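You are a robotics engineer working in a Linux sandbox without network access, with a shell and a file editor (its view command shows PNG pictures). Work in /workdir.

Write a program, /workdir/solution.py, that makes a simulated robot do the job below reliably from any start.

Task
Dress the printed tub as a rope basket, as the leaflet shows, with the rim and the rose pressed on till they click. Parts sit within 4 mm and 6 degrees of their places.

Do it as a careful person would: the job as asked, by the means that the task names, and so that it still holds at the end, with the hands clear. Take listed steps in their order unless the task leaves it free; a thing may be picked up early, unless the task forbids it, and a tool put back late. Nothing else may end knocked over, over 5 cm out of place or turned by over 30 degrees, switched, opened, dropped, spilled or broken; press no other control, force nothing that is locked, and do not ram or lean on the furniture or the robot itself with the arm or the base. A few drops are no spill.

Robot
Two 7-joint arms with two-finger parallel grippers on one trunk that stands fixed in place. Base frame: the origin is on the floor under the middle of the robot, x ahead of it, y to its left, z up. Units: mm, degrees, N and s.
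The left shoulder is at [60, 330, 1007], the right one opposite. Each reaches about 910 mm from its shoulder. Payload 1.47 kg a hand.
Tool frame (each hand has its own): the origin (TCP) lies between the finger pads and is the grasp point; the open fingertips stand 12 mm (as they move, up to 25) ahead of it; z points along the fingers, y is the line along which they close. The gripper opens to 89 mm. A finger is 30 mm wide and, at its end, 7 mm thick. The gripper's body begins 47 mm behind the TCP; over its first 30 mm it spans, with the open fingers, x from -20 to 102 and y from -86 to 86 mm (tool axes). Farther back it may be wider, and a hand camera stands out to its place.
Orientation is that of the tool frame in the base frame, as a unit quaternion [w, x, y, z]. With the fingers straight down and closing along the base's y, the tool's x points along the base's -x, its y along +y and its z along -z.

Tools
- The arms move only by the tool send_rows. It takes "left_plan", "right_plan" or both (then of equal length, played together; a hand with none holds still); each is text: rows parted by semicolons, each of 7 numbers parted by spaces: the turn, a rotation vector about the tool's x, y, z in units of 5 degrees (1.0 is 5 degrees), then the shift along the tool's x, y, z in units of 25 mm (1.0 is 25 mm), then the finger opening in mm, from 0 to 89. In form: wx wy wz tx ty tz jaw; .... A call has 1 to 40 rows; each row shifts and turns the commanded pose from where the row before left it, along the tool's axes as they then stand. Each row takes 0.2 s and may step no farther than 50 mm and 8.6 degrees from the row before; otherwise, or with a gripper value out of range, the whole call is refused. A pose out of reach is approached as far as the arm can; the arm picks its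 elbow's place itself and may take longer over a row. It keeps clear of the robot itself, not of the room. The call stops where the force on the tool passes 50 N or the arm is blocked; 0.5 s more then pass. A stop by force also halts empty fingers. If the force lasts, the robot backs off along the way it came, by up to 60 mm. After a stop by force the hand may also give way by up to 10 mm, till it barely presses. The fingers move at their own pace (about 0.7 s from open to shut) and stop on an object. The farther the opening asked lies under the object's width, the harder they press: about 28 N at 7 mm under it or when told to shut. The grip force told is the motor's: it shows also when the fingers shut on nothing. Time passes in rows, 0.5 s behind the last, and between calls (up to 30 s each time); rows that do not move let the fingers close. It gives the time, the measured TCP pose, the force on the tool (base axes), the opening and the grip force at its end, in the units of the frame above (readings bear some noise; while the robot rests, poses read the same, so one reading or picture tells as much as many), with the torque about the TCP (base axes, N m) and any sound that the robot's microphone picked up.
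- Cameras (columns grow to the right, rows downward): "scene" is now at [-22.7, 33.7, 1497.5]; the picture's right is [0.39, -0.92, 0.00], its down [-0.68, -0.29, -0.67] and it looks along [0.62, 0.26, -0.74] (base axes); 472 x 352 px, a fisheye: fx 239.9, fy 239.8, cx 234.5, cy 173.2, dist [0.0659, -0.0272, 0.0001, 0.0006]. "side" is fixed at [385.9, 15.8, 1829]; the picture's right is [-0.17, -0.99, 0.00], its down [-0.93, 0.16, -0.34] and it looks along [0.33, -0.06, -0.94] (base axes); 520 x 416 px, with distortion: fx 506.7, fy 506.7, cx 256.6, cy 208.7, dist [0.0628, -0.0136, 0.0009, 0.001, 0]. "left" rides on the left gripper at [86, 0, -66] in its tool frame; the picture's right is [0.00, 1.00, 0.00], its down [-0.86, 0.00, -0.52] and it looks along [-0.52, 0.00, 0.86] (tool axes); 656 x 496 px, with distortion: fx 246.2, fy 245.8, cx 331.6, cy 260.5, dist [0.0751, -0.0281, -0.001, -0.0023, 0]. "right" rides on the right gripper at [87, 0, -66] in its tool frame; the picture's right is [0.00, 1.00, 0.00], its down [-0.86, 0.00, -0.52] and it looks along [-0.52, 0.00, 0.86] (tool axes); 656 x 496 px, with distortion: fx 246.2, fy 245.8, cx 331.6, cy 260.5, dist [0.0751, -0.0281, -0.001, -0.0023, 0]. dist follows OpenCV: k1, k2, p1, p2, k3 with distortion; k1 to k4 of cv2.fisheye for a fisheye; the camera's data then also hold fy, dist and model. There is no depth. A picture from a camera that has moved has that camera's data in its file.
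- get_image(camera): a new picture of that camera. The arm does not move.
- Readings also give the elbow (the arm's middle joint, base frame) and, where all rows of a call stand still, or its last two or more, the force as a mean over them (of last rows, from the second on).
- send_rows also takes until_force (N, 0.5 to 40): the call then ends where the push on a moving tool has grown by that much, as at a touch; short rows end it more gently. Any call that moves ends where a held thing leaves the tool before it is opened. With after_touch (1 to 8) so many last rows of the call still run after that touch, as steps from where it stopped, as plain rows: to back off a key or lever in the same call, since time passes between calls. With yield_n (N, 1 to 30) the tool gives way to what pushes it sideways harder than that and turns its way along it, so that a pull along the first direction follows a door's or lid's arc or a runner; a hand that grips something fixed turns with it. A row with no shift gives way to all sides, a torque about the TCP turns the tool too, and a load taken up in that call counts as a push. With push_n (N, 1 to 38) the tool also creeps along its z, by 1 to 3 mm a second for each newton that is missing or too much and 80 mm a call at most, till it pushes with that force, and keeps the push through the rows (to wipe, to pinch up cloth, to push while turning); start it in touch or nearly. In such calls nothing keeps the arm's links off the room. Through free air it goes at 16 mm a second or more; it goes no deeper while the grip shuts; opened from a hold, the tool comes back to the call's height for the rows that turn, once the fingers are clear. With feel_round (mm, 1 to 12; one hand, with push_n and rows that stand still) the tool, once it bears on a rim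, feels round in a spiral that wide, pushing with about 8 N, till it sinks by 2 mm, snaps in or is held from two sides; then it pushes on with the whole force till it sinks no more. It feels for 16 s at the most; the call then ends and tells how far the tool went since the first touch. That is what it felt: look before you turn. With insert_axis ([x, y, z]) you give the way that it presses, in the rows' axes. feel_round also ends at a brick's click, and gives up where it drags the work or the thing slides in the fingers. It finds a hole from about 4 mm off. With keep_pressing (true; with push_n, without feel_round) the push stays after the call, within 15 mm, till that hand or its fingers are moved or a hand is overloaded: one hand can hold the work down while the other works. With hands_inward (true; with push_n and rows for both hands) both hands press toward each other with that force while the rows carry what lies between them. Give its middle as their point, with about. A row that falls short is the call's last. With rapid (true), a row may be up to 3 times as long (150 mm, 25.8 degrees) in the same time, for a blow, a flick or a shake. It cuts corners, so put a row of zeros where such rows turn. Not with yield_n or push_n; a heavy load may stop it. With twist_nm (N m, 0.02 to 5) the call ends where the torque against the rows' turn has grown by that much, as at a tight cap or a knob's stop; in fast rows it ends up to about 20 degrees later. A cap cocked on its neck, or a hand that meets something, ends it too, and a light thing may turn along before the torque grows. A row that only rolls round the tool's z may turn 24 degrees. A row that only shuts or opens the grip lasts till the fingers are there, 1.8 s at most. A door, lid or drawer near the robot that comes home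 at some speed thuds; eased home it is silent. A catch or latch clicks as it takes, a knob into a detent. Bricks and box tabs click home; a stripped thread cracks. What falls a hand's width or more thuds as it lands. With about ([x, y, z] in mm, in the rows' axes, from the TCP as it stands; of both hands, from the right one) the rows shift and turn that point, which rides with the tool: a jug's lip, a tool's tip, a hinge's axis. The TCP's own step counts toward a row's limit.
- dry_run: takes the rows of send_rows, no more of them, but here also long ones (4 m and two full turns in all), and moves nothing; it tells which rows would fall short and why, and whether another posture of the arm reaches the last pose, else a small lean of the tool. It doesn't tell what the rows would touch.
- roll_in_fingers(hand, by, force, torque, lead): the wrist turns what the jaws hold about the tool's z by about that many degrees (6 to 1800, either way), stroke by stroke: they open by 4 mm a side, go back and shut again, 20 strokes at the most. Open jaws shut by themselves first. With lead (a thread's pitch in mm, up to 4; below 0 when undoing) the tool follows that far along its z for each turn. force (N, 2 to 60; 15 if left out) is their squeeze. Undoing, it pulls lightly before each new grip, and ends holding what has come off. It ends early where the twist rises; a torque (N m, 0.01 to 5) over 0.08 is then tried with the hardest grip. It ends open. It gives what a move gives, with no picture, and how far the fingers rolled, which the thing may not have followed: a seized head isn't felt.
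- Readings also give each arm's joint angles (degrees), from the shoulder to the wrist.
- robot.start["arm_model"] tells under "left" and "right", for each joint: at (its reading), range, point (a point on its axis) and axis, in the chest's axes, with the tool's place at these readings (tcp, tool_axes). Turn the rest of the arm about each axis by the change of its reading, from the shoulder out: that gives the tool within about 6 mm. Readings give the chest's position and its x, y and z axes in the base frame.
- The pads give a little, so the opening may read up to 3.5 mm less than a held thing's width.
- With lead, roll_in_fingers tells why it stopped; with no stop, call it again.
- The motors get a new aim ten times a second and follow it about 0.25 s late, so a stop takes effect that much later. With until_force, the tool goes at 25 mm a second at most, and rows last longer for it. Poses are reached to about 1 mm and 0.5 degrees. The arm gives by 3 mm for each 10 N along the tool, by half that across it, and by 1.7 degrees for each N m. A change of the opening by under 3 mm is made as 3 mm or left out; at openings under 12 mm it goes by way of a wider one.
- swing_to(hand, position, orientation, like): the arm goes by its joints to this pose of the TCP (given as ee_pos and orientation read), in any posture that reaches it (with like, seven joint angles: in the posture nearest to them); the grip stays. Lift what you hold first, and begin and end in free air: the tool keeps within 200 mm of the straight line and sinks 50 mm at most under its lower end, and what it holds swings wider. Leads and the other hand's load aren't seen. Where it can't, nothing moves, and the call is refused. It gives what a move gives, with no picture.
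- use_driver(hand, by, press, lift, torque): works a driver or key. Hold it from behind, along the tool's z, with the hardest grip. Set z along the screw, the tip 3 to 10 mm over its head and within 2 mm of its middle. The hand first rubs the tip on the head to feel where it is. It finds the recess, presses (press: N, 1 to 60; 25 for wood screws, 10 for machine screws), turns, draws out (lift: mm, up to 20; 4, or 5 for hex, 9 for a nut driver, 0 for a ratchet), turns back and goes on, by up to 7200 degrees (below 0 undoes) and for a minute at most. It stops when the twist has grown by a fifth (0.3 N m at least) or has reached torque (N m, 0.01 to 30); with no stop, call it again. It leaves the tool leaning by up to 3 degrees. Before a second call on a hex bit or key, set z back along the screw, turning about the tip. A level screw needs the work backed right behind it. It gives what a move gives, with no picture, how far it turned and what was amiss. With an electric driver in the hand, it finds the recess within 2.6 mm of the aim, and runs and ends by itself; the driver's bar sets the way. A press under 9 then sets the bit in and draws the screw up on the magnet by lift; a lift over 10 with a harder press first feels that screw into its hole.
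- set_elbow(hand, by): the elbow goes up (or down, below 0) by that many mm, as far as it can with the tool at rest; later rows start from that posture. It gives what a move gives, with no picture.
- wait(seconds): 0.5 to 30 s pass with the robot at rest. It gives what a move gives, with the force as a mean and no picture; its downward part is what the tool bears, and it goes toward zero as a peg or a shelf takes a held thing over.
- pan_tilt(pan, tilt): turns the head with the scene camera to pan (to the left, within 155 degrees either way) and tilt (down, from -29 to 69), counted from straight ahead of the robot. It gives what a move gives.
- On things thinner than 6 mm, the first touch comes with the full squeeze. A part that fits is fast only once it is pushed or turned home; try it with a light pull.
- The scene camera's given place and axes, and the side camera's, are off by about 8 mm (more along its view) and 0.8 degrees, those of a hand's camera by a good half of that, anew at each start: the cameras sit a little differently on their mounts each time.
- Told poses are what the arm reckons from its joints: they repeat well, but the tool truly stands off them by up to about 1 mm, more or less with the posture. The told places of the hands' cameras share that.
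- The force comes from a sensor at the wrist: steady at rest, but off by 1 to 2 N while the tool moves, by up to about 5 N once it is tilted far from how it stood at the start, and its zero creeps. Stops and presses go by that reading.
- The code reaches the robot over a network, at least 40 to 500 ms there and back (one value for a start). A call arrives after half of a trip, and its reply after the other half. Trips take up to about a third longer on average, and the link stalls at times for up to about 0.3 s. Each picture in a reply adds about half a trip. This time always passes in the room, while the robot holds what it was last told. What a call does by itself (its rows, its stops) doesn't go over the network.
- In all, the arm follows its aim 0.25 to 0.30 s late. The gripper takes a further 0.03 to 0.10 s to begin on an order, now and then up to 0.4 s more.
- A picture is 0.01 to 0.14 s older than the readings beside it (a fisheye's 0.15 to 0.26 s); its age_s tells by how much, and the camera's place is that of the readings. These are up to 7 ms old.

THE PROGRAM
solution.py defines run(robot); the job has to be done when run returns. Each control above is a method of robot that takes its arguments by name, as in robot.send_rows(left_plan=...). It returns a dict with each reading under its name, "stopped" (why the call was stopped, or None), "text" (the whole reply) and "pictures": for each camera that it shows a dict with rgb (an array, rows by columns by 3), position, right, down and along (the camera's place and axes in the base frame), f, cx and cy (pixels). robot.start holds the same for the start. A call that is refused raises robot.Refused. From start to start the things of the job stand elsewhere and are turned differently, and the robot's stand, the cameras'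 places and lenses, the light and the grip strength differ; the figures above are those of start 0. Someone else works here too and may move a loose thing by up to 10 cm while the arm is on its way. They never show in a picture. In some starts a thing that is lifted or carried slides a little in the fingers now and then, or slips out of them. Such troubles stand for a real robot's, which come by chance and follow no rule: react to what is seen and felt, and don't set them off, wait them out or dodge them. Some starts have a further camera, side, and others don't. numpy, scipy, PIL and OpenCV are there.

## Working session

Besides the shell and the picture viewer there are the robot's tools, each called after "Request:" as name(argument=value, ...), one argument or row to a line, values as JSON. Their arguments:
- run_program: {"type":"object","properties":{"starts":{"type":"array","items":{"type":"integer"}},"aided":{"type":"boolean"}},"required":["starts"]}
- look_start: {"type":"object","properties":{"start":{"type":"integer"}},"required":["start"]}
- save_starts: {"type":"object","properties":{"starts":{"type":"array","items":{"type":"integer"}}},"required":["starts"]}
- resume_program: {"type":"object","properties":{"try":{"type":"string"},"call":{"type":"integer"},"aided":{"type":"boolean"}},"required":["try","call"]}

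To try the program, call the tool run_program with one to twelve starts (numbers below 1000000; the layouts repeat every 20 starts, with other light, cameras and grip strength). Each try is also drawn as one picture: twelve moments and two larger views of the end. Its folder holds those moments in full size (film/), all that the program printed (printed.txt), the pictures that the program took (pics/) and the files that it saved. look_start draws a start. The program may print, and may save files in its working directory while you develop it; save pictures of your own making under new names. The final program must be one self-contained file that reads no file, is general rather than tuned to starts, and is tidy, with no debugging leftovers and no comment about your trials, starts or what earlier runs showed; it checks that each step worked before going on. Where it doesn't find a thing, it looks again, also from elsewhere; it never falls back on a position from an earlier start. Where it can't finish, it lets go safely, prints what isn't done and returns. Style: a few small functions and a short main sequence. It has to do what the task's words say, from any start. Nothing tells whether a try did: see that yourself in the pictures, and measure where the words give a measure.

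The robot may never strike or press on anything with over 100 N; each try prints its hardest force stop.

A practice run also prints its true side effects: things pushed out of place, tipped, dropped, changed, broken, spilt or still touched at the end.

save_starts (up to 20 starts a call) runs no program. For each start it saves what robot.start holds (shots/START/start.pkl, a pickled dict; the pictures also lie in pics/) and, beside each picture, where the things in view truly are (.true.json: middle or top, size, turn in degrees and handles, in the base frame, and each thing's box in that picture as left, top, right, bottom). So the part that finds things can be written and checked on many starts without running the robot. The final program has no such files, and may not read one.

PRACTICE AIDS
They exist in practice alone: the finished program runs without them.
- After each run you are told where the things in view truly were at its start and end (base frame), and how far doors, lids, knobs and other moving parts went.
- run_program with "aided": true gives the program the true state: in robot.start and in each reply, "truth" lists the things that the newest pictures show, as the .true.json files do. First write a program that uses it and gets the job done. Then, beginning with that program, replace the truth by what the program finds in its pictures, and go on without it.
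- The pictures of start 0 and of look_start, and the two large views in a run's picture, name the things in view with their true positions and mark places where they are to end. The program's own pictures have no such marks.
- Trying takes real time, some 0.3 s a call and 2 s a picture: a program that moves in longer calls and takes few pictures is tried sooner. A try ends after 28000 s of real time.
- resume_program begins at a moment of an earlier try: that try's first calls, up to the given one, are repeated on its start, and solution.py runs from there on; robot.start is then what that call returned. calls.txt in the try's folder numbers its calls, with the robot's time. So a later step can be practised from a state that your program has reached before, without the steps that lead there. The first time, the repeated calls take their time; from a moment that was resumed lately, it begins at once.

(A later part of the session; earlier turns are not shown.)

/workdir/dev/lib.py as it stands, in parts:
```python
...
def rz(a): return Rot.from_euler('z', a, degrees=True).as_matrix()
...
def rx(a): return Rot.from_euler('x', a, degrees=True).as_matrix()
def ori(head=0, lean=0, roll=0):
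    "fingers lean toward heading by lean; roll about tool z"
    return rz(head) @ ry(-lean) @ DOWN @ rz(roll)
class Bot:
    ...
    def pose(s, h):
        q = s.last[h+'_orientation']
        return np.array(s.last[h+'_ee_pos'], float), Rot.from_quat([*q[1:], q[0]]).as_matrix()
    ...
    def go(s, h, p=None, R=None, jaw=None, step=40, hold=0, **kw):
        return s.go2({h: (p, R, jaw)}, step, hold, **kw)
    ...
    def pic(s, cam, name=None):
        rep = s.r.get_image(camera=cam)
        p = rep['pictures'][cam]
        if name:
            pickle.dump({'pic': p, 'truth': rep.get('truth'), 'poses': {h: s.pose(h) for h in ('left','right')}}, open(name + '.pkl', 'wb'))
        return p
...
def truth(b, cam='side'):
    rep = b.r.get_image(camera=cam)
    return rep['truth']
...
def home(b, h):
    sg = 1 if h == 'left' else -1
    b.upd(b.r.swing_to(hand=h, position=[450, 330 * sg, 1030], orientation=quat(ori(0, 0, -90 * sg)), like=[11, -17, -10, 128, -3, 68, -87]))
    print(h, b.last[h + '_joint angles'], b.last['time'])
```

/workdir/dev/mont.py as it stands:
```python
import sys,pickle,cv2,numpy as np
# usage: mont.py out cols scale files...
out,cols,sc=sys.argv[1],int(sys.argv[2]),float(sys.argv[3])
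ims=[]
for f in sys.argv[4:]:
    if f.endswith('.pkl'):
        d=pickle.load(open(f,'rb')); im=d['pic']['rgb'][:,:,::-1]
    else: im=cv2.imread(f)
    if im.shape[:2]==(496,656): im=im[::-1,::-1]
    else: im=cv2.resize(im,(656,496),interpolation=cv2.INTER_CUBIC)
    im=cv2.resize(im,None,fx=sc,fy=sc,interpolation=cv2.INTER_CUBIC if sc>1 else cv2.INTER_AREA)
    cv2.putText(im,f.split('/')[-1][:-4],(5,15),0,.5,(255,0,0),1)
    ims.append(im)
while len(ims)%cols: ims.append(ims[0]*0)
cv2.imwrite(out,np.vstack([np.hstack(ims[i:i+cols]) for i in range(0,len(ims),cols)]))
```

Request:
run_program(
  starts=[0],
  aided=true,
)

```text
start 0: the program ran to its end; ended at 212 s after 154 calls; force stops 0; side effects: none; picture: runs/006_start0/film.png
truly, at the start (base frame, mm): printed tub middle [712.0, 0.0, 816.0], turned -90.0 degrees; braid hoop middle [602.0, 190.0, 761.0], turned -90.0 degrees; braid hoop middle [752.0, -190.0, 761.0], turned -90.0 degrees; plait hoop middle [602.0, 340.0, 755.0], turned -90.0 degrees; pearl hoop middle [752.0, -340.0, 756.0], turned -90.0 degrees; plait hoop middle [602.0, -340.0, 755.0], turned -90.0 degrees; braid hoop middle [752.0, 190.0, 761.0], turned -90.0 degrees; coiled tub lid middle [602.0, -190.0, 765.0], turned -90.0 degrees; satin rim middle [752.0, 340.0, 757.0], turned -90.0 degrees; rose knob middle [587.0, -20.0, 762.0], turned -90.0 degrees; grey work board middle [677.0, 0.0, 744.0], turned -90.0 degrees
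truly, at the end (base frame, mm): printed tub middle [716.0, 26.0, 816.0], turned -89.0 degrees; braid hoop middle [717.0, 24.0, 769.0], turned -89.0 degrees; braid hoop middle [677.0, -104.0, 761.0], turned 70.0 degrees; plait hoop middle [713.0, -102.0, 777.0], turned 67.0 degrees; pearl hoop middle [759.0, -89.0, 774.0], turned 61.0 degrees; plait hoop middle [814.0, -81.0, 768.0], turned 76.0 degrees; braid hoop middle [636.0, -87.0, 789.0], turned 40.0 degrees; coiled tub lid middle [602.0, -190.0, 765.0], turned -90.0 degrees; satin rim middle [631.0, -57.0, 805.0], turned 55.0 degrees; rose knob middle [583.0, -18.0, 762.0], turned -92.0 degrees; grey work board middle [677.0, 0.0, 744.0], turned -90.0 degrees
 grey work board [677.0, 0.0, 744.0] -90.0 0 [740.0, 749.0]
== braid [752, 190]
       braid hoop [752.0, 190.0, 761.0] -90.0 0 [749.0, 774.0]
t172.9 left at [697.3 189.2 788.3] err [-0.1  0.1 -0.1] 0.0deg F [0.1, 0.2, 0.3] T [-0.05, 0.03, -0.01] w 8.8 27.4 stop None []
       braid hoop [751.0, 191.0, 924.0] -90.0 0 [911.0, 936.0]
       braid hoop [717.0, 24.0, 769.0] -89.0 0 [757.0, 782.0]
       braid hoop [711.0, 0.0, 923.0] -90.0 0 [910.0, 936.0]
t181.6 left at [653.3 -16.9 922.9] err [ 2.1  7.9 13.9] 0.3deg F [0.1, 0.0, 0.2] T [-0.02, 0.04, 0.0] w 8.8 27.9 stop stopped in row 13 (left hand): the force on the tool changed by as much as was asked; the commanded pose now lies on the row's line, as far along as the tool got ["stopped in row 13 (left hand): the force on the tool changed by as much as was asked; the commanded pose now lies on the row's line, as far along as the tool got"]
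       braid hoop [716.0, 24.0, 769.0] -89.0 0 [757.0, 782.0]
       braid hoop [708.0, -16.0, 897.0] -90.0 1 [884.0, 910.0]
t183.4 left at [653.4 -16.9 922.9] err [0.1 0.  0. ] 0.0deg F [-0.2, 0.0, 0.1] T [-0.04, 0.0, -0.01] w 23.9 0.1 stop None []
       printed tub [716.0, 25.0, 816.0] -89.0 0 [749.0, 884.0]
       braid hoop [717.0, 24.0, 769.0] -89.0 0 [757.0, 782.0]
       grey work board [677.0, 0.0, 744.0] -90.0 0 [740.0, 749.0]
== rim [752, 340]
       satin rim [752.0, 340.0, 757.0] -90.0 0 [749.0, 765.0]
t196.0 left at [700.4 340.6 778.1] err [ 0.   0.1 -0.1] 0.0deg F [0.0, 0.2, 0.2] T [-0.04, 0.02, -0.01] w 13.2 27.8 stop None []
       satin rim [751.0, 340.0, 930.0] -89.0 1 [921.0, 938.0]
       satin rim [711.0, 0.0, 930.0] -89.0 1 [921.0, 939.0]
t206.5 left at [660.9  -0.4 912.2] err [-0.4 -0.2 32.2] 0.2deg F [0.0, 0.2, 0.2] T [-0.04, 0.01, -0.01] w 13.2 28.3 stop stopped in row 16 (left hand): the force on the tool changed by as much as was asked; the commanded pose now lies on the row's line, as far along as the tool got ["stopped in row 16 (left hand): the force on the tool changed by as much as was asked; the commanded pose now lies on the row's line, as far along as the tool got"]
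       satin rim [712.0, 0.0, 893.0] -89.0 2 [883.0, 904.0]
t208.2 left at [661.   -0.4 912.2] err [0.1 0.  0. ] 0.0deg F [0.0, 0.1, 0.3] T [-0.04, 0.01, -0.01] w 23.9 0.0 stop None []
       printed tub [716.0, 26.0, 816.0] -89.0 0 [749.0, 884.0]
       braid hoop [717.0, 24.0, 769.0] -89.0 0 [757.0, 782.0]
       grey work board [677.0, 0.0, 744.0] -90.0 0 [740.0, 749.0]
```

```bash
cd /workdir; R=$(ls -d runs/*|tail -1); echo $R; sed -n '3,200p' $R/printed.txt | cut -c1-215 | sed 's/ T \[[^]]*\]//; s/stop None//' | head -75
```

```text
runs/006_start0
t6.6 left at [599.8 250.2 949.7] err [-0.2  0.2 -0.3] 0.0deg F [0.0, 0.2, 0.0] w 88.8 0.1  []
t10.4 left at [620.4 200.4 949.8] err [ 0.4  0.4 -0.2] 0.1deg F [0.1, 0.1, 0.1] w 88.8 0.1  []
t14.2 left at [619.7 259.8 960.6] err [-0.3 -0.2  0.6] 0.4deg F [0.0, 0.1, 0.0] w 88.8 0.1  []
t19.2 left at [560.1 260.2 900.2] err [0.1 0.2 0.2] 0.1deg F [0.0, 0.1, 0.1] w 88.8 0.1  []
t23.6 left at [679.9 239.5 949.6] err [-0.1 -0.5 -0.4] 0.3deg F [0.2, 0.2, 0.1] w 88.8 0.0  []
t26.7 left at [659.8 200.1 940.3] err [-0.2  0.1  0.3] 0.1deg F [0.1, 0.0, 0.1] w 88.8 0.1  []
t28.5 left at [520.4 220.  980. ] err [0.4 0.  0. ] 0.3deg F [0.3, 0.1, 0.0] w 88.8 0.0  []
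t30.7 right at [ 600.2 -250.3  949.9] err [ 0.2 -0.3 -0.1] 0.4deg F [0.2, 0.1, 0.5] w 88.8 0.1  []
t34.5 right at [ 620.2 -200.1  950.3] err [ 0.2 -0.1  0.3] 0.0deg F [0.2, -0.1, 0.5] w 88.8 0.0  []
t38.2 right at [ 620.1 -260.1  959.9] err [ 0.1 -0.1 -0.1] 0.2deg F [0.3, 0.1, 0.4] w 88.8 0.1  []
t43.2 right at [ 559.6 -260.3  900.2] err [-0.4 -0.3  0.2] 0.2deg F [0.3, 0.3, 0.6] w 88.8 0.0  []
t47.6 right at [ 680.3 -240.3  950.7] err [ 0.3 -0.3  0.7] 0.4deg F [0.0, 0.1, 0.3] w 88.8 0.0  []
t50.8 right at [ 660.  -200.   939.3] err [ 0.   0.  -0.7] 0.3deg F [0.2, 0.0, 0.2] w 88.8 0.1  []
t52.4 right at [ 519.9 -219.   979.7] err [-0.1  1.  -0.3] 0.4deg F [0.4, 0.5, -0.3] w 88.8 0.1  []
== braid [602, 190]
       braid hoop [602.0, 190.0, 761.0] -90.0 0 [749.0, 774.0]
t59.5 left at [546.9 189.8 787.9] err [ 0.  -0.1  0. ] 0.0deg F [0.1, 0.1, 0.0] w 8.8 28.2  []
       braid hoop [601.0, 190.0, 924.0] -90.0 0 [911.0, 937.0]
       braid hoop [712.0, 0.0, 924.0] -90.0 1 [911.0, 937.0]
t68.6 left at [657.3   0.1 909.8] err [-0.4  0.3  0.8] 0.4deg F [0.1, 0.0, 0.0] w 8.8 27.6  []
       braid hoop [712.0, 1.0, 884.0] -90.0 1 [871.0, 897.0]
t70.3 left at [657.5   0.3 909.1] err [ 0.2  0.2 -0.7] 0.6deg F [0.2, 0.0, 0.1] w 23.9 0.1  []
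       printed tub [712.0, 0.0, 816.0] -90.0 0 [749.0, 884.0]
       braid hoop [713.0, -1.0, 769.0] -90.0 0 [757.0, 782.0]
       grey work board [677.0, 0.0, 744.0] -90.0 0 [740.0, 749.0]
== braid [752, -190]
       braid hoop [755.0, -135.0, 761.0] -88.0 0 [749.0, 774.0]
t81.2 right at [ 700.8 -134.2  788. ] err [ 0.   0.  -0.1] 0.0deg F [0.4, -0.1, 0.0] w 8.8 28.0  []
       braid hoop [753.0, -136.0, 924.0] -88.0 0 [911.0, 937.0]
       braid hoop [715.0, 23.0, 769.0] -89.0 0 [757.0, 782.0]
       braid hoop [710.0, 0.0, 923.0] -88.0 0 [910.0, 935.0]
t89.5 right at [655.  -15.6 922.8] err [ 1.4  7.5 13.8] 0.1deg F [-0.1, 0.0, 0.4] w 8.8 27.9 stop stopped in row 13 (right hand): the force on the tool changed by as much as was asked; the comma
       braid hoop [715.0, 23.0, 769.0] -89.0 0 [757.0, 782.0]
       braid hoop [709.0, -16.0, 896.0] -88.0 0 [884.0, 909.0]
t91.3 right at [654.7 -14.7 922.7] err [-0.3  0.9 -0.1] 0.0deg F [0.1, 0.2, 0.1] w 23.9 0.1  []
       printed tub [714.0, 25.0, 816.0] -88.0 0 [749.0, 884.0]
       braid hoop [715.0, 23.0, 769.0] -89.0 0 [757.0, 782.0]
       grey work board [677.0, 0.0, 744.0] -90.0 0 [740.0, 749.0]
== plait [602, 340]
       plait hoop [602.0, 340.0, 755.0] -90.0 0 [749.0, 761.0]
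t101.8 left at [547.5 340.1 778.8] err [ 0.8  0.4 -0.1] 0.5deg F [0.0, 0.0, 0.1] w 8.8 27.5  []
       plait hoop [600.0, 340.0, 927.0] -89.0 1 [920.0, 933.0]
       plait hoop [712.0, 0.0, 929.0] -90.0 0 [922.0, 935.0]
t112.5 left at [657.1   0.3 913.2] err [-0.2  0.2  4.2] 0.3deg F [0.2, 0.0, 0.1] w 8.8 28.3 stop stopped in row 15 (left hand): the force on the tool changed by as much as was asked; the command
       plait hoop [711.0, 1.0, 890.0] -89.0 1 [883.0, 898.0]
t114.2 left at [657.2   0.3 913.2] err [0.1 0.  0. ] 0.0deg F [0.3, 0.1, -0.1] w 23.9 0.1  []
       printed tub [714.0, 25.0, 816.0] -88.0 0 [749.0, 884.0]
       braid hoop [715.0, 23.0, 769.0] -89.0 0 [757.0, 782.0]
       grey work board [677.0, 0.0, 744.0] -90.0 0 [740.0, 749.0]
== pearl [752, -340]
       pearl hoop [752.0, -340.0, 756.0] -90.0 0 [749.0, 763.0]
t124.9 right at [ 697.2 -339.9  780.2] err [ 0.  -0.1 -0.1] 0.0deg F [0.2, 0.3, 0.3] w 8.8 28.3  []
       pearl hoop [751.0, -340.0, 927.0] -89.0 1 [919.0, 934.0]
       pearl hoop [709.0, 1.0, 926.0] -89.0 0 [918.0, 933.0]
t135.1 right at [658.   -1.3 914.8] err [-0.4 -0.4  5.8] 0.2deg F [0.2, -0.3, 0.7] w 8.8 27.8 stop stopped in row 14 (right hand): the force on the tool changed by as much as was asked; the comma
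       pearl hoop [711.0, -1.0, 891.0] -89.0 1 [883.0, 898.0]
t137.1 right at [658.   -1.4 914.8] err [ 0.  -0.1  0. ] 0.0deg F [0.5, -0.3, 0.2] w 23.9 0.0  []
       printed tub [714.0, 25.0, 816.0] -89.0 0 [749.0, 884.0]
       braid hoop [715.0, 23.0, 769.0] -89.0 0 [757.0, 782.0]
       grey work board [677.0, 0.0, 744.0] -90.0 0 [740.0, 749.0]
== plait [602, -340]
       plait hoop [602.0, -340.0, 755.0] -90.0 0 [749.0, 761.0]
t147.8 right at [ 547.1 -340.   779. ] err [ 0.   0.  -0.1] 0.1deg F [0.1, 0.2, 0.0] w 8.8 28.2  []
       plait hoop [601.0, -340.0, 926.0] -90.0 0 [920.0, 932.0]
       plait hoop [709.0, 1.0, 928.0] -89.0 1 [921.0, 935.0]
t158.3 right at [658.4  -0.1 913.4] err [0.2 0.2 4.4] 0.4deg F [-0.2, -0.2, 3.4] w 8.8 28.0  []
       plait hoop [712.0, 0.0, 890.0] -90.0 1 [883.0, 897.0]
t160.1 right at [658.5  -0.8 910.1] err [ 0.1 -0.7 -3.3] 0.5deg F [0.4, 0.0, 0.5] w 23.9 0.0  []
       printed tub [716.0, 25.0, 816.0] -88.0 0 [749.0, 884.0]
       braid hoop [717.0, 24.0, 769.0] -89.0 0 [757.0, 782.0]
       grey work board [677.0, 0.0, 744.0] -90.0 0 [740.0, 749.0]
== braid [752, 190]
       braid hoop [752.0, 190.0, 761.0] -90.0 0 [749.0, 774.0]
t172.9 left at [697.3 189.2 788.3] err [-0.1  0.1 -0.1] 0.0deg F [0.1, 0.2, 0.3] w 8.8 27.4  []
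       braid hoop [751.0, 191.0, 924.0] -90.0 0 [911.0, 936.0]
```

```bash
cd /workdir; R=runs/006_start0; python3 dev/mont.py v/a.png 3 .8 $R/{b1after,b2pre,b2over,cal_left_1,cal_left_2,cal_right_0}.pkl; sed -i 's/'"'stop', rep\['stopped'\], extra(rep))"'/'"'stop', (rep['stopped'] or '')[:60], [l[:150] for l in extra(rep) if not l.startswith('stopped')])"'/' dev/lib.py; grep -n "'stop'" dev/lib.py | cut -c300-
```

```text
)[:60], [l[:150] for l in extra(rep) if not l.startswith('stopped')])
```

View /workdir/v/a.png

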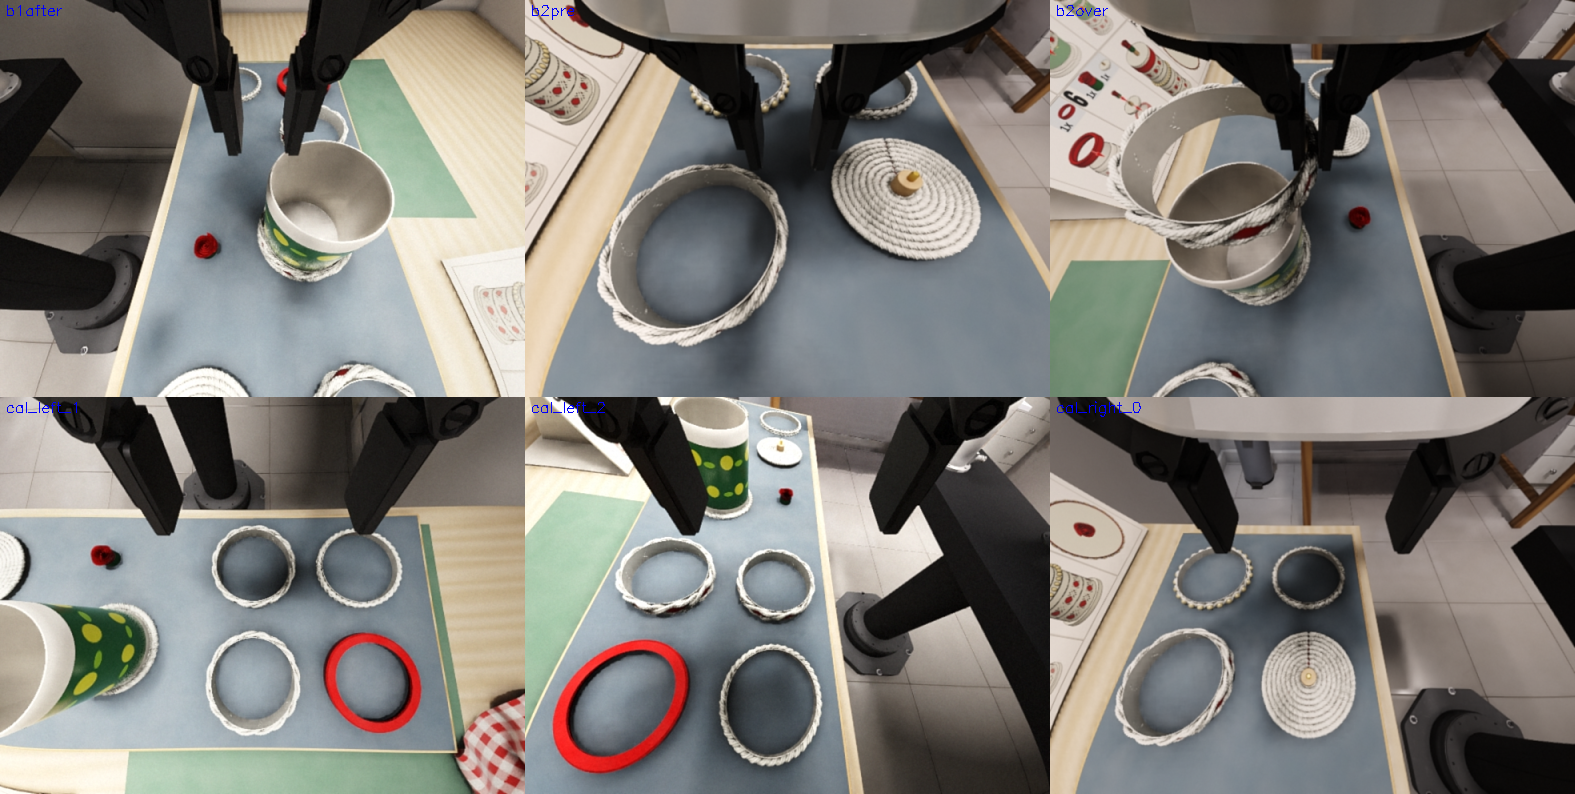

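```bash
cd /workdir/dev; cat > e4.py <<'E'
TIP=24
def find(b,name,near=None,cam='side',r=110,pr=True):
    T=truth(b,cam)
    c=[t for t in T if name in t['name'] and 'board' not in t['name']]
    if near is not None: c=[t for t in c if np.linalg.norm(np.array(t['centre'][:2])-near[:2])<r]
    c.sort(key=lambda t:-t['centre'][2])
    for t in c[:(9 if name=='' else 1)]: print('      ',t['name'],t['centre'],t['yaw'],t['tilt'],t['foot_top_z'])
    return c[0] if c else None
def ring(b,name,xy,H,depth,rg=55,tag=''):
    h='left' if xy[1]>0 else 'right'; sg=1 if h=='left' else -1
    R=ori(0,0,90*sg); Q=dict(quiet=True)
    print('==',name,xy)
    b.go(h,[xy[0]-rg,xy[1],950],R,jaw=30,**Q)
    b.go(h,[xy[0]-rg,xy[1],830],R,hold=2,**Q)
    b.pic(h,tag+'pre')
    t=find(b,name,np.array(xy),h); c=t['centre']
    b.go(h,[c[0]-rg,c[1],810],R,**Q)
    b.go(h,[c[0]-rg,c[1],749+H+TIP-depth],R,step=15,hold=2,**Q)
    b.go(h,jaw=0,hold=3)
    b.pic(h,tag+'grip')
    b.go(h,[c[0]-rg,c[1],950],R,step=25,hold=2,**Q)
    b.pic(h,tag+'up')
    t=find(b,name,np.array(c),h)
    b.go(h,[712-rg,0,950],R,step=25,hold=2,**Q)
    b.pic(h,tag+'over')
    t=find(b,name,np.array([712,0]),h); tub=find(b,'printed',None,h)['centre']
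    p=b.pose(h)[0]; d=np.array(tub[:2])-t['centre'][:2]
    b.go(h,[p[0]+d[0],p[1]+d[1],935],R,hold=1,**Q)
    b.go(h,[p[0]+d[0],p[1]+d[1],884+TIP+1 if 'rim' not in name else 880],R,step=3,until_force=4)
    find(b,name,np.array([712,0]),h)
    b.go(h,jaw=24,hold=3)
    b.go(h,b.pose(h)[0]+[0,0,50],R,step=25,hold=2,**Q)
    b.pic(h,tag+'after')
    find(b,name,np.array([712,0]),h)
    b.go(h,[520,220*sg,980],R,**Q)
def run(robot):
    b = Bot(robot)
    home(b,'left'); home(b,'right')
    for h,sg in (('left',1),('right',-1)):
        for i,(p,R) in enumerate([([600,250*sg,950],ori(0,0,-90*sg)),([620,200*sg,950],ori(0,20,180)),([620,260*sg,960],ori(0,-10,90*sg)),([660,260*sg,950],rx(20*sg)@ori(0,0,130*sg))]):
            b.go(h,p,R,hold=3,quiet=True); b.pic(h,'cal_%s_%d'%(h,i))
        b.go(h,[520,220*sg,980],ori(0,0,90*sg))
    ring(b,'braid',[602,190],25,10,tag='b1')
    ring(b,'braid',[752,-190],25,10,tag='b2')
    ring(b,'plait',[602,340],12,6,tag='p1')
    ring(b,'pearl',[752,-340],14,7,tag='pe')
    ring(b,'plait',[602,-340],12,6,tag='p2')
    ring(b,'braid',[752,190],25,10,tag='b3')
    ring(b,'rim',[752,340],16,10,rg=52,tag='rim')
E
cat lib.py e4.py > ../solution.py
```

```text
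(no output)
```

Request:
run_program(
  starts=[0],
  aided=true,
)

```text
start 0: the program crashed; ended at 92 s after 81 calls; force stops 0; side effects: none; picture: runs/007_start0/film.png
truly, at the start (base frame, mm): printed tub middle [712.0, 0.0, 816.0], turned -90.0 degrees; braid hoop middle [602.0, 190.0, 761.0], turned -90.0 degrees; braid hoop middle [752.0, -190.0, 761.0], turned -90.0 degrees; plait hoop middle [602.0, 340.0, 755.0], turned -90.0 degrees; pearl hoop middle [752.0, -340.0, 756.0], turned -90.0 degrees; plait hoop middle [602.0, -340.0, 755.0], turned -90.0 degrees; braid hoop middle [752.0, 190.0, 761.0], turned -90.0 degrees; coiled tub lid middle [602.0, -190.0, 765.0], turned -90.0 degrees; satin rim middle [752.0, 340.0, 757.0], turned -90.0 degrees; rose knob middle [587.0, -20.0, 762.0], turned -90.0 degrees; grey work board middle [677.0, 0.0, 744.0], turned -90.0 degrees
truly, at the end (base frame, mm): printed tub middle [714.0, 0.0, 816.0], turned -90.0 degrees; braid hoop middle [713.0, 2.0, 769.0], turned -89.0 degrees; braid hoop middle [714.0, 2.0, 794.0], turned -89.0 degrees; plait hoop middle [611.0, 312.0, 755.0], turned -96.0 degrees; pearl hoop middle [752.0, -340.0, 756.0], turned -90.0 degrees; plait hoop middle [602.0, -340.0, 755.0], turned -90.0 degrees; braid hoop middle [752.0, 190.0, 761.0], turned -90.0 degrees; coiled tub lid middle [602.0, -190.0, 765.0], turned -90.0 degrees; satin rim middle [752.0, 340.0, 757.0], turned -90.0 degrees; rose knob middle [587.0, -20.0, 762.0], turned -90.0 degrees; grey work board middle [677.0, 0.0, 744.0], turned -90.0 degrees
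] err [-0.9  0.  -1.6] 0.6deg F [0.2, 0.1, 0.2] T [-0.02, 0.05, 0.01] w 88.8 0.0 stop  []
== braid [602, 190]
       braid hoop [602.0, 190.0, 761.0] -90.0 0 [749.0, 774.0]
t40.5 left at [546.4 190.4 787.6] err [ 0.1 -0.1  0.4] 0.0deg F [0.0, 0.1, 0.0] T [-0.01, 0.01, 0.0] w 8.8 27.8 stop  []
       braid hoop [601.0, 191.0, 925.0] -89.0 0 [912.0, 937.0]
       braid hoop [711.0, -1.0, 925.0] -89.0 1 [911.0, 938.0]
       printed tub [712.0, 0.0, 816.0] -90.0 0 [749.0, 884.0]
t50.1 left at [658.3   0.1 908.6] err [ 0.4  0.2 -0.4] 0.3deg F [0.0, 0.0, -0.3] T [-0.01, 0.01, 0.0] w 8.8 27.9 stop  []
       braid hoop [713.0, 0.0, 883.0] -89.0 0 [870.0, 896.0]
t51.8 left at [658.3   0.2 908.6] err [0.  0.1 0. ] 0.3deg F [0.0, 0.1, 0.0] T [-0.02, 0.0, 0.0] w 23.9 0.0 stop  []
       braid hoop [712.0, 1.0, 769.0] -89.0 0 [757.0, 782.0]
== braid [752, -190]
       braid hoop [779.0, -151.0, 761.0] -90.0 0 [749.0, 774.0]
t65.3 right at [ 724.3 -150.7  788.3] err [0. 0. 0.] 0.0deg F [0.2, 0.2, -0.1] T [-0.03, 0.04, 0.0] w 8.8 28.1 stop  []
       braid hoop [777.0, -151.0, 923.0] -90.0 0 [911.0, 936.0]
       braid hoop [710.0, 0.0, 923.0] -89.0 0 [910.0, 936.0]
       printed tub [714.0, 0.0, 816.0] -90.0 0 [749.0, 884.0]
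t74.5 right at [660.4   0.7 909.1] err [-0.2  0.3  0.1] 0.3deg F [0.4, -0.1, 0.5] T [0.0, 0.07, 0.0] w 8.8 28.4 stop  []
       braid hoop [714.0, 1.0, 882.0] -90.0 0 [870.0, 895.0]
t76.2 right at [660.2   0.9 909. ] err [-0.2  0.2 -0.1] 0.0deg F [0.4, 0.2, 0.5] T [-0.02, 0.08, 0.0] w 23.9 0.1 stop  []
       braid hoop [714.0, 2.0, 794.0] -89.0 0 [782.0, 807.0]
== plait [602, 340]
       plait hoop [602.0, 340.0, 755.0] -90.0 0 [749.0, 761.0]
t87.5 left at [546.2 339.1 778.6] err [0.  0.1 0.1] 0.0deg F [0.1, 0.0, 0.2] T [0.01, 0.02, 0.0] w 8.8 27.5 stop  []
       plait hoop [600.0, 341.0, 926.0] -90.0 0 [920.0, 933.0]
       printed tub [714.0, 0.0, 816.0] -90.0 0 [749.0, 884.0]
Traceback (most recent call last):
  File "solution.py", line 112, in run
    ring(b,'plait',[602,340],12,6,tag='p1')
    ~~~~^^^^^^^^^^^^^^^^^^^^^^^^^^^^^^^^^^^
  File "solution.py", line 94, in ring
    p=b.pose(h)[0]; d=np.array(tub[:2])-t['centre'][:2]
                                        ~^^^^^^^^^^
TypeError: 'NoneType' object is not subscriptable
```

```bash
cd /workdir; R=$(ls -d runs/*|tail -1); echo $R; sed -n '5,200p' $R/printed.txt | cut -c1-215 | sed 's/ T \[[^]]*\]//; s/ err .*deg//' | head -48; tail -2 $R/calls.txt
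```

```text
runs/007_start0
== braid [602, 190]
       braid hoop [602.0, 190.0, 761.0] -90.0 0 [749.0, 774.0]
t40.5 left at [546.4 190.4 787.6] F [0.0, 0.1, 0.0] w 8.8 27.8 stop  []
       braid hoop [601.0, 191.0, 925.0] -89.0 0 [912.0, 937.0]
       braid hoop [711.0, -1.0, 925.0] -89.0 1 [911.0, 938.0]
       printed tub [712.0, 0.0, 816.0] -90.0 0 [749.0, 884.0]
t50.1 left at [658.3   0.1 908.6] F [0.0, 0.0, -0.3] w 8.8 27.9 stop  []
       braid hoop [713.0, 0.0, 883.0] -89.0 0 [870.0, 896.0]
t51.8 left at [658.3   0.2 908.6] F [0.0, 0.1, 0.0] w 23.9 0.0 stop  []
       braid hoop [712.0, 1.0, 769.0] -89.0 0 [757.0, 782.0]
== braid [752, -190]
       braid hoop [779.0, -151.0, 761.0] -90.0 0 [749.0, 774.0]
t65.3 right at [ 724.3 -150.7  788.3] F [0.2, 0.2, -0.1] w 8.8 28.1 stop  []
       braid hoop [777.0, -151.0, 923.0] -90.0 0 [911.0, 936.0]
       braid hoop [710.0, 0.0, 923.0] -89.0 0 [910.0, 936.0]
       printed tub [714.0, 0.0, 816.0] -90.0 0 [749.0, 884.0]
t74.5 right at [660.4   0.7 909.1] F [0.4, -0.1, 0.5] w 8.8 28.4 stop  []
       braid hoop [714.0, 1.0, 882.0] -90.0 0 [870.0, 895.0]
t76.2 right at [660.2   0.9 909. ] F [0.4, 0.2, 0.5] w 23.9 0.1 stop  []
       braid hoop [714.0, 2.0, 794.0] -89.0 0 [782.0, 807.0]
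== plait [602, 340]
       plait hoop [602.0, 340.0, 755.0] -90.0 0 [749.0, 761.0]
t87.5 left at [546.2 339.1 778.6] F [0.1, 0.0, 0.2] w 8.8 27.5 stop  []
       plait hoop [600.0, 341.0, 926.0] -90.0 0 [920.0, 933.0]
       printed tub [714.0, 0.0, 816.0] -90.0 0 [749.0, 884.0]
Traceback (most recent call last):
  File "solution.py", line 112, in run
    ring(b,'plait',[602,340],12,6,tag='p1')
    ~~~~^^^^^^^^^^^^^^^^^^^^^^^^^^^^^^^^^^^
  File "solution.py", line 94, in ring
    p=b.pose(h)[0]; d=np.array(tub[:2])-t['centre'][:2]
                                        ~^^^^^^^^^^
TypeError: 'NoneType' object is not subscriptable
80 91.8 s get_image
81 92.0 s get_image
```

```bash
cd /workdir/dev; python3 - <<'E'
s=open('e4.py').read()
s=s.replace("""    b.go(h,[712-rg,0,950],R,step=25,hold=2,**Q)
""","""    b.go(h,[712-rg,0,950],R,step=25,hold=2)
""")
s=s.replace("""    p=b.pose(h)[0]; d=""","""    if t is None or t['centre'][2]<900: return ring(b,name,xy,H,depth,rg,tag+'x')
    p=b.pose(h)[0]; d=""")
s=s.replace("""    t=find(b,name,np.array(c),h)
""","""    t=find(b,name,np.array(c),h)
    if t is None or t['centre'][2]<900: return ring(b,name,xy,H,depth,rg,tag+'x')
""")
s+='''    finish(b)
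'''
s+=open('/dev/null').read()
s+='''
def finish(b):
    h='right'; Q=dict(quiet=True)
    R=ori(15,15,180)
    b.go(h,[600,-100,980],R,jaw=89,**Q)
    b.go(h,[700,0,960],R,hold=2)
    b.pic(h,'rimtop')
    c=np.array(find(b,'printed',None,h)['centre']); find(b,'rim',None,h)
    corner=R@np.array([-15,0,12]); print(corner)
    p=np.array([c[0],c[1],900])-corner
    b.go(h,p,R,step=15,hold=1)
    b.go(h,p-[0,0,20],R,step=2,until_force=4)
    find(b,'rim',None,h)
    for i in range(8):
        b.go(h,b.pose(h)[0]-[0,0,2],R,step=1,hold=2)
        if b.last[h+'_contact_force'][2]>35: break
    find(b,'rim',None,h)
    b.go(h,[700,0,960],R,hold=2)
    b.pic(h,'rimtop2'); find(b,'',c[:2],h)
    b.go(h,[620,-190,960],R,hold=2); b.pic(h,'lidtop')
    c=find(b,'lid',None,h)['centre']
    b.go(h,[c[0],c[1],830],R,hold=2); b.pic(h,'lidtop2')
    b.go(h,[c[0]-40,c[1],830],ori(0,60,180),hold=2); 
    b.go(h,[c[0]-90,c[1],775],ori(0,55,0)@rz(180),hold=2); b.pic(h,'lidside')
'''
open('e4.py','w').write(s)
E
cat lib.py e4.py > ../solution.py
```

```text
(no output)
```

Request:
run_program(
  starts=[1],
  aided=true,
)

```text
start 1: the program crashed; ended at 148 s after 131 calls; force stops 0; side effects: none; picture: runs/008_start1/film.png
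truly, at the start (base frame, mm): printed tub middle [712.0, 0.0, 816.0], turned -90.0 degrees; braid hoop middle [602.0, 190.0, 761.0], turned -90.0 degrees; braid hoop middle [752.0, -190.0, 761.0], turned -90.0 degrees; plait hoop middle [602.0, 340.0, 755.0], turned -90.0 degrees; pearl hoop middle [752.0, -340.0, 756.0], turned -90.0 degrees; plait hoop middle [602.0, -340.0, 755.0], turned -90.0 degrees; braid hoop middle [752.0, 190.0, 761.0], turned -90.0 degrees; coiled tub lid middle [602.0, -190.0, 765.0], turned -90.0 degrees; satin rim middle [752.0, 340.0, 757.0], turned -90.0 degrees; rose knob middle [587.0, -20.0, 762.0], turned -90.0 degrees
truly, at the end (base frame, mm): printed tub middle [712.0, 0.0, 816.0], turned -90.0 degrees; braid hoop middle [713.0, -1.0, 769.0], turned -87.0 degrees; braid hoop middle [711.0, -1.0, 794.0], turned -88.0 degrees; plait hoop middle [712.0, 1.0, 813.0], turned -92.0 degrees; pearl hoop middle [714.0, 0.0, 826.0], turned -96.0 degrees; plait hoop middle [648.0, -200.0, 768.0], turned -83.0 degrees; braid hoop middle [752.0, 190.0, 761.0], turned -90.0 degrees; coiled tub lid middle [602.0, -190.0, 765.0], turned -90.0 degrees; satin rim middle [752.0, 340.0, 757.0], turned -90.0 degrees; rose knob middle [587.0, -20.0, 762.0], turned -90.0 degrees; grey work board middle [677.0, 0.0, 744.0], turned -90.0 degrees; leaflet middle [973.0, -237.0, 873.0], turned -89.0 degrees
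0.0, 886.0] -90.0 0 [880.0, 893.0]
t103.0 left at [658.    0.8 909.6] err [0.  0.2 0. ] 0.0deg F [-0.4, -0.4, 0.3] T [0.06, -0.05, 0.01] w 23.9 0.0 stop  []
       plait hoop [712.0, -1.0, 813.0] -91.0 0 [807.0, 819.0]
== pearl [752, -340]
       pearl hoop [752.0, -340.0, 756.0] -90.0 0 [749.0, 763.0]
t115.0 right at [ 696.3 -339.6  778.5] err [ 0.  -0.1  0. ] 0.0deg F [0.2, -0.2, 0.3] T [0.03, 0.05, 0.0] w 8.8 28.2 stop  []
       pearl hoop [751.0, -341.0, 928.0] -89.0 1 [920.0, 935.0]
t121.7 right at [655.7   0.7 950.4] err [-1.3  0.7  0.4] 0.2deg F [0.2, -0.2, 0.3] T [0.03, 0.03, -0.01] w 8.8 27.4 stop  []
       pearl hoop [710.0, 1.0, 928.0] -89.0 1 [920.0, 935.0]
       printed tub [712.0, 0.0, 816.0] -90.0 0 [749.0, 884.0]
t125.6 right at [657.5  -0.1 909. ] err [-0.2  0.2  0. ] 0.4deg F [0.1, 0.2, 0.5] T [-0.02, 0.05, 0.0] w 8.8 28.1 stop  []
       pearl hoop [711.0, 0.0, 886.0] -90.0 1 [879.0, 894.0]
t127.4 right at [657.5  -0.1 909. ] err [0. 0. 0.] 0.5deg F [0.0, -0.2, 0.2] T [0.03, 0.01, 0.0] w 23.9 0.0 stop  []
       pearl hoop [714.0, 0.0, 826.0] -96.0 0 [819.0, 833.0]
== plait [602, -340]
       plait hoop [602.0, -340.0, 755.0] -90.0 0 [749.0, 761.0]
t138.9 right at [ 547.3 -339.8  778.8] err [ 0.   0.  -0.1] 0.0deg F [0.1, -0.1, -0.1] T [0.01, 0.03, 0.0] w 8.8 28.3 stop  []
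       plait hoop [600.0, -341.0, 928.0] -90.0 0 [921.0, 934.0]
t144.1 right at [ 604.3 -163.1  950.1] err [ -52.7 -163.1    0.1] 0.2deg F [0.4, 0.2, 0.1] T [-0.02, 0.06, 0.0] w 0.0 22.4 stop stopped in row 8 (right hand): the held thing left the tool; ['heard: thud']
       plait hoop [712.0, 1.0, 813.0] -92.0 0 [807.0, 819.0]
       printed tub [712.0, 0.0, 816.0] -90.0 0 [749.0, 884.0]
== plait [602, -340]
Traceback (most recent call last):
  File "solution.py", line 116, in run
    ring(b,'plait',[602,-340],12,6,tag='p2')
    ~~~~^^^^^^^^^^^^^^^^^^^^^^^^^^^^^^^^^^^^
  File "solution.py", line 95, in ring
    if t is None or t['centre'][2]<900: return ring(b,name,xy,H,depth,rg,tag+'x')
                                               ~~~~^^^^^^^^^^^^^^^^^^^^^^^^^^^^^^
  File "solution.py", line 83, in ring
    t=find(b,name,np.array(xy),h); c=t['centre']
                                     ~^^^^^^^^^^
TypeError: 'NoneType' object is not subscriptable
```

```bash
cd /workdir; R=$(ls -d runs/*|tail -1); echo $R; sed -n '5,200p' $R/printed.txt | cut -c1-215 | sed 's/ T \[[^]]*\]//; s/ err .*deg//' | head -85; tail -2 $R/calls.txt
```

```text
runs/008_start1
== braid [602, 190]
       braid hoop [602.0, 190.0, 761.0] -90.0 0 [749.0, 774.0]
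t43.2 left at [546.9 190.1 788.2] F [-0.2, 0.1, 0.0] w 8.8 27.9 stop  []
       braid hoop [601.0, 190.0, 923.0] -90.0 0 [910.0, 936.0]
t48.9 left at [657.1   0.7 950.5] F [0.0, 0.1, -0.3] w 8.8 28.0 stop  []
       braid hoop [712.0, 0.0, 924.0] -90.0 0 [911.0, 937.0]
       printed tub [712.0, 0.0, 816.0] -90.0 0 [749.0, 884.0]
t52.8 left at [656.9   1.  909.9] F [-0.3, -0.1, 0.1] w 8.8 27.6 stop  []
       braid hoop [712.0, 1.0, 883.0] -90.0 0 [870.0, 896.0]
t54.5 left at [656.9   1.1 909.7] F [0.1, -0.2, 0.3] w 23.9 0.0 stop  []
       braid hoop [713.0, -1.0, 769.0] -87.0 0 [757.0, 782.0]
== braid [752, -190]
       braid hoop [756.0, -134.0, 761.0] -88.0 0 [749.0, 774.0]
t66.9 right at [ 701.2 -133.7  788.4] F [0.2, 0.0, 0.3] w 8.8 27.5 stop  []
       braid hoop [755.0, -135.0, 923.0] -88.0 0 [910.0, 935.0]
t72.1 right at [656.6   0.2 950.2] F [0.2, -0.1, 0.4] w 8.8 28.4 stop  []
       braid hoop [710.0, 0.0, 923.0] -88.0 1 [910.0, 936.0]
       printed tub [712.0, 0.0, 816.0] -90.0 0 [749.0, 884.0]
t76.0 right at [657.9   0.5 909.7] F [0.3, 0.0, 0.4] w 8.8 27.9 stop  []
       braid hoop [712.0, 0.0, 883.0] -88.0 0 [871.0, 896.0]
t77.7 right at [657.7   0.1 909.6] F [0.1, 0.0, 0.0] w 23.9 0.1 stop  []
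       braid hoop [711.0, -1.0, 794.0] -88.0 0 [782.0, 807.0]
== plait [602, 340]
       plait hoop [602.0, 340.0, 755.0] -90.0 0 [749.0, 761.0]
t90.4 left at [547.2 340.3 778.9] F [-0.2, 0.1, -0.1] w 8.8 27.9 stop  []
       plait hoop [602.0, 339.0, 926.0] -90.0 0 [920.0, 932.0]
t97.3 left at [657.4   0.6 948.7] F [-0.1, 0.1, 0.0] w 8.8 28.4 stop  []
       plait hoop [712.0, 0.0, 926.0] -90.0 0 [919.0, 932.0]
       printed tub [712.0, 0.0, 816.0] -90.0 0 [749.0, 884.0]
t101.2 left at [658.    0.6 909.6] F [-0.3, -0.2, 0.1] w 8.8 27.8 stop  []
       plait hoop [713.0, 0.0, 886.0] -90.0 0 [880.0, 893.0]
t103.0 left at [658.    0.8 909.6] F [-0.4, -0.4, 0.3] w 23.9 0.0 stop  []
       plait hoop [712.0, -1.0, 813.0] -91.0 0 [807.0, 819.0]
== pearl [752, -340]
       pearl hoop [752.0, -340.0, 756.0] -90.0 0 [749.0, 763.0]
t115.0 right at [ 696.3 -339.6  778.5] F [0.2, -0.2, 0.3] w 8.8 28.2 stop  []
       pearl hoop [751.0, -341.0, 928.0] -89.0 1 [920.0, 935.0]
t121.7 right at [655.7   0.7 950.4] F [0.2, -0.2, 0.3] w 8.8 27.4 stop  []
       pearl hoop [710.0, 1.0, 928.0] -89.0 1 [920.0, 935.0]
       printed tub [712.0, 0.0, 816.0] -90.0 0 [749.0, 884.0]
t125.6 right at [657.5  -0.1 909. ] F [0.1, 0.2, 0.5] w 8.8 28.1 stop  []
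       pearl hoop [711.0, 0.0, 886.0] -90.0 1 [879.0, 894.0]
t127.4 right at [657.5  -0.1 909. ] F [0.0, -0.2, 0.2] w 23.9 0.0 stop  []
       pearl hoop [714.0, 0.0, 826.0] -96.0 0 [819.0, 833.0]
== plait [602, -340]
       plait hoop [602.0, -340.0, 755.0] -90.0 0 [749.0, 761.0]
t138.9 right at [ 547.3 -339.8  778.8] F [0.1, -0.1, -0.1] w 8.8 28.3 stop  []
       plait hoop [600.0, -341.0, 928.0] -90.0 0 [921.0, 934.0]
t144.1 right at [ 604.3 -163.1  950.1] F [0.4, 0.2, 0.1] w 0.0 22.4 stop stopped in row 8 (right hand): the held thing left the tool; ['heard: thud']
       plait hoop [712.0, 1.0, 813.0] -92.0 0 [807.0, 819.0]
       printed tub [712.0, 0.0, 816.0] -90.0 0 [749.0, 884.0]
== plait [602, -340]
Traceback (most recent call last):
  File "solution.py", line 116, in run
    ring(b,'plait',[602,-340],12,6,tag='p2')
    ~~~~^^^^^^^^^^^^^^^^^^^^^^^^^^^^^^^^^^^^
  File "solution.py", line 95, in ring
    if t is None or t['centre'][2]<900: return ring(b,name,xy,H,depth,rg,tag+'x')
                                               ~~~~^^^^^^^^^^^^^^^^^^^^^^^^^^^^^^
  File "solution.py", line 83, in ring
    t=find(b,name,np.array(xy),h); c=t['centre']
                                     ~^^^^^^^^^^
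TypeError: 'NoneType' object is not subscriptable
130 147.9 s get_image
131 148.1 s get_image
```

```bash
cd /workdir/dev; python3 - <<'E'
s=open('e4.py').read()
a=s.index("    for h,sg in (('left',1),('right',-1)):"); z=s.index("    ring(b,'rim'")
s=s[:a]+"    b.go('left',[520,220,980],ori(0,0,0)); b.go('left',[520,220,980],ori(0,0,90))\n"+s[z:]
s=s.replace("""    b.go(h,[c[0]-40,c[1],830],ori(0,60,180),hold=2); 
    b.go(h,[c[0]-90,c[1],775],ori(0,55,0)@rz(180),hold=2); b.pic(h,'lidside')
""","""    b.go(h,[c[0]-130,c[1],830],ori(0,20,-20),hold=2); 
    b.go(h,[c[0]-90,c[1],790],ori(0,55,0),hold=2); b.pic(h,'lidside')
    b.go(h,[c[0]-100,-20,790],ori(0,55,0),hold=2); b.pic(h,'roseside')
    b.go(h,[c[0]-100,-100,900],ori(0,20,0),hold=2)
""").replace("ori(0,20,-20)","ori(0,20,90)")
open('e5.py','w').write(s)
E
cat lib.py e5.py > ../solution.py
```

```text
(no output)
```

Request:
run_program(
  starts=[2],
  aided=true,
)

```text
start 2: the program crashed; ended at 1654 s after 2707 calls; force stops 0; side effects: none; picture: runs/009_start2/film.png
truly, at the start (base frame, mm): printed tub middle [712.0, 0.0, 816.0], turned -90.0 degrees; braid hoop middle [602.0, 190.0, 761.0], turned -90.0 degrees; braid hoop middle [752.0, -190.0, 761.0], turned -90.0 degrees; plait hoop middle [602.0, 340.0, 755.0], turned -90.0 degrees; pearl hoop middle [752.0, -340.0, 756.0], turned -90.0 degrees; plait hoop middle [602.0, -340.0, 755.0], turned -90.0 degrees; braid hoop middle [752.0, 190.0, 761.0], turned -90.0 degrees; coiled tub lid middle [602.0, -190.0, 765.0], turned -90.0 degrees; satin rim middle [752.0, 340.0, 757.0], turned -90.0 degrees; rose knob middle [587.0, -20.0, 762.0], turned -90.0 degrees; grey work board middle [677.0, 0.0, 744.0], turned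 -90.0 degrees
truly, at the end (base frame, mm): printed tub middle [712.0, 0.0, 816.0], turned -90.0 degrees; braid hoop middle [602.0, 190.0, 761.0], turned -90.0 degrees; braid hoop middle [752.0, -190.0, 761.0], turned -90.0 degrees; plait hoop middle [602.0, 340.0, 755.0], turned -90.0 degrees; pearl hoop middle [752.0, -340.0, 756.0], turned -90.0 degrees; plait hoop middle [602.0, -340.0, 755.0], turned -90.0 degrees; braid hoop middle [752.0, 190.0, 761.0], turned -90.0 degrees; coiled tub lid middle [602.0, -190.0, 765.0], turned -90.0 degrees; satin rim middle [752.0, 340.0, 757.0], turned -90.0 degrees; rose knob middle [587.0, -20.0, 762.0], turned -90.0 degrees; grey work board middle [677.0, 0.0, 744.0], turned -90.0 degrees
[752.0, 340.0, 757.0] -90.0 0 [749.0, 765.0]
== rim [752, 340]
       satin rim [752.0, 340.0, 757.0] -90.0 0 [749.0, 765.0]
t1640.0 left at [523.3 235.  952.6] err [0. 0. 0.] 0.0deg F [0.1, -0.2, -0.4] T [0.04, 0.03, -0.01] w 0.0 22.8 stop  []
       satin rim [752.0, 340.0, 757.0] -90.0 0 [749.0, 765.0]
== rim [752, 340]
       satin rim [752.0, 340.0, 757.0] -90.0 0 [749.0, 765.0]
t1647.0 left at [523.3 235.  952.6] err [0. 0. 0.] 0.0deg F [0.1, -0.2, -0.4] T [0.03, 0.03, -0.01] w 0.0 22.6 stop  []
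       satin rim [752.0, 340.0, 757.0] -90.0 0 [749.0, 765.0]
== rim [752, 340]
       satin rim [752.0, 340.0, 757.0] -90.0 0 [749.0, 765.0]
t1653.7 left at [523.3 235.  952.6] err [0. 0. 0.] 0.0deg F [0.1, -0.3, -0.3] T [0.04, 0.03, -0.01] w 0.0 23.1 stop  []
Traceback (most recent call last):
  File "solution.py", line 109, in run
    ring(b,'rim',[752,340],16,10,rg=52,tag='rim')
    ~~~~^^^^^^^^^^^^^^^^^^^^^^^^^^^^^^^^^^^^^^^^^
  File "solution.py", line 91, in ring
    if t is None or t['centre'][2]<900: return ring(b,name,xy,H,depth,rg,tag+'x')
                                               ~~~~^^^^^^^^^^^^^^^^^^^^^^^^^^^^^^
  File "solution.py", line 91, in ring
    if t is None or t['centre'][2]<900: return ring(b,name,xy,H,depth,rg,tag+'x')
                                               ~~~~^^^^^^^^^^^^^^^^^^^^^^^^^^^^^^
  File "solution.py", line 91, in ring
    if t is None or t['centre'][2]<900: return ring(b,name,xy,H,depth,rg,tag+'x')
                                               ~~~~^^^^^^^^^^^^^^^^^^^^^^^^^^^^^^
  File "solution.py", line 87, in ring
    b.pic(h,tag+'grip')
    ~~~~~^^^^^^^^^^^^^^
  File "solution.py", line 51, in pic
    pickle.dump({'pic': p, 'truth': rep.get('truth'), 'poses': {h: s.pose(h) for h in ('left','right')}}, open(name + '.pkl', 'wb'))
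                                                                                                          ~~~~^^^^^^^^^^^^^^^^^^^^^
OSError: [Errno 36] File name too long: 'rimxxxxxxxxxxxxxxxxxxxxxxxxxxxxxxxxxxxxxxxxxxxxxxxxxxxxxxxxxxxxxxxxxxxxxxxxxxxxxxxxxxxxxxxxxxxxxxxxxxxxxxxxxxxxxxxxxxxxxxxxxxxxxxxxxxxxxxxxxxxxxxxxxxxxxxxxxxxxxxxxxxxxxxxxxxxxxxxxxxxxxxxxxxxxxxxxxxxxxxxxxxxxxxxxxxxxxxxxxxxxxxxxxxxxxxxxxxxxxxxxxxxxxgrip.pkl'
```

```bash
cd /workdir; ls runs; R=runs/009_start2; head -8 $R/printed.txt | cut -c1-260; du -sh $R; df -h /workdir | tail -1
```

```text
002_start5
004_start0
005_start1
006_start0
007_start0
008_start1
009_start2
left [5.9, -17.3, -5.2, 124.2, -1.6, 72.8, -88.5] 1.9
right [6.5, -17.1, -5.6, 124.0, -1.9, 73.1, -88.4] 4.2
t7.2 left at [519.8 220.3 979.6] err [-0.2  0.3 -0.4] 0.3deg F [0.0, 0.6, 0.1] T [-0.1, 0.01, 0.01] w 88.8 0.0 stop  []
t10.9 left at [520.3 219.9 978.9] err [ 0.3 -0.1 -1.1] 29.2deg F [-0.3, 0.0, -0.1] T [0.0, -0.03, -0.01] w 88.8 0.0 stop  ['left hand out of reach, approached as far as the arm can: row 9 (row 9: joint 7 at its end (1 is at the shoulder); short by 0.0 mm and 7
== rim [752, 340]
       satin rim [752.0, 340.0, 757.0] -90.0 0 [749.0, 765.0]
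t16.8 left at [520.  221.9 976.1] err [ 0.1 -0.1  0. ] 0.0deg F [-0.2, -0.1, -0.1] T [0.01, -0.04, 0.0] w 0.0 22.6 stop  []
       satin rim [752.0, 340.0, 757.0] -90.0 0 [749.0, 765.0]
1.3G	runs/009_start2
/dev/vda        252G  3.0G   79G   4% /
```

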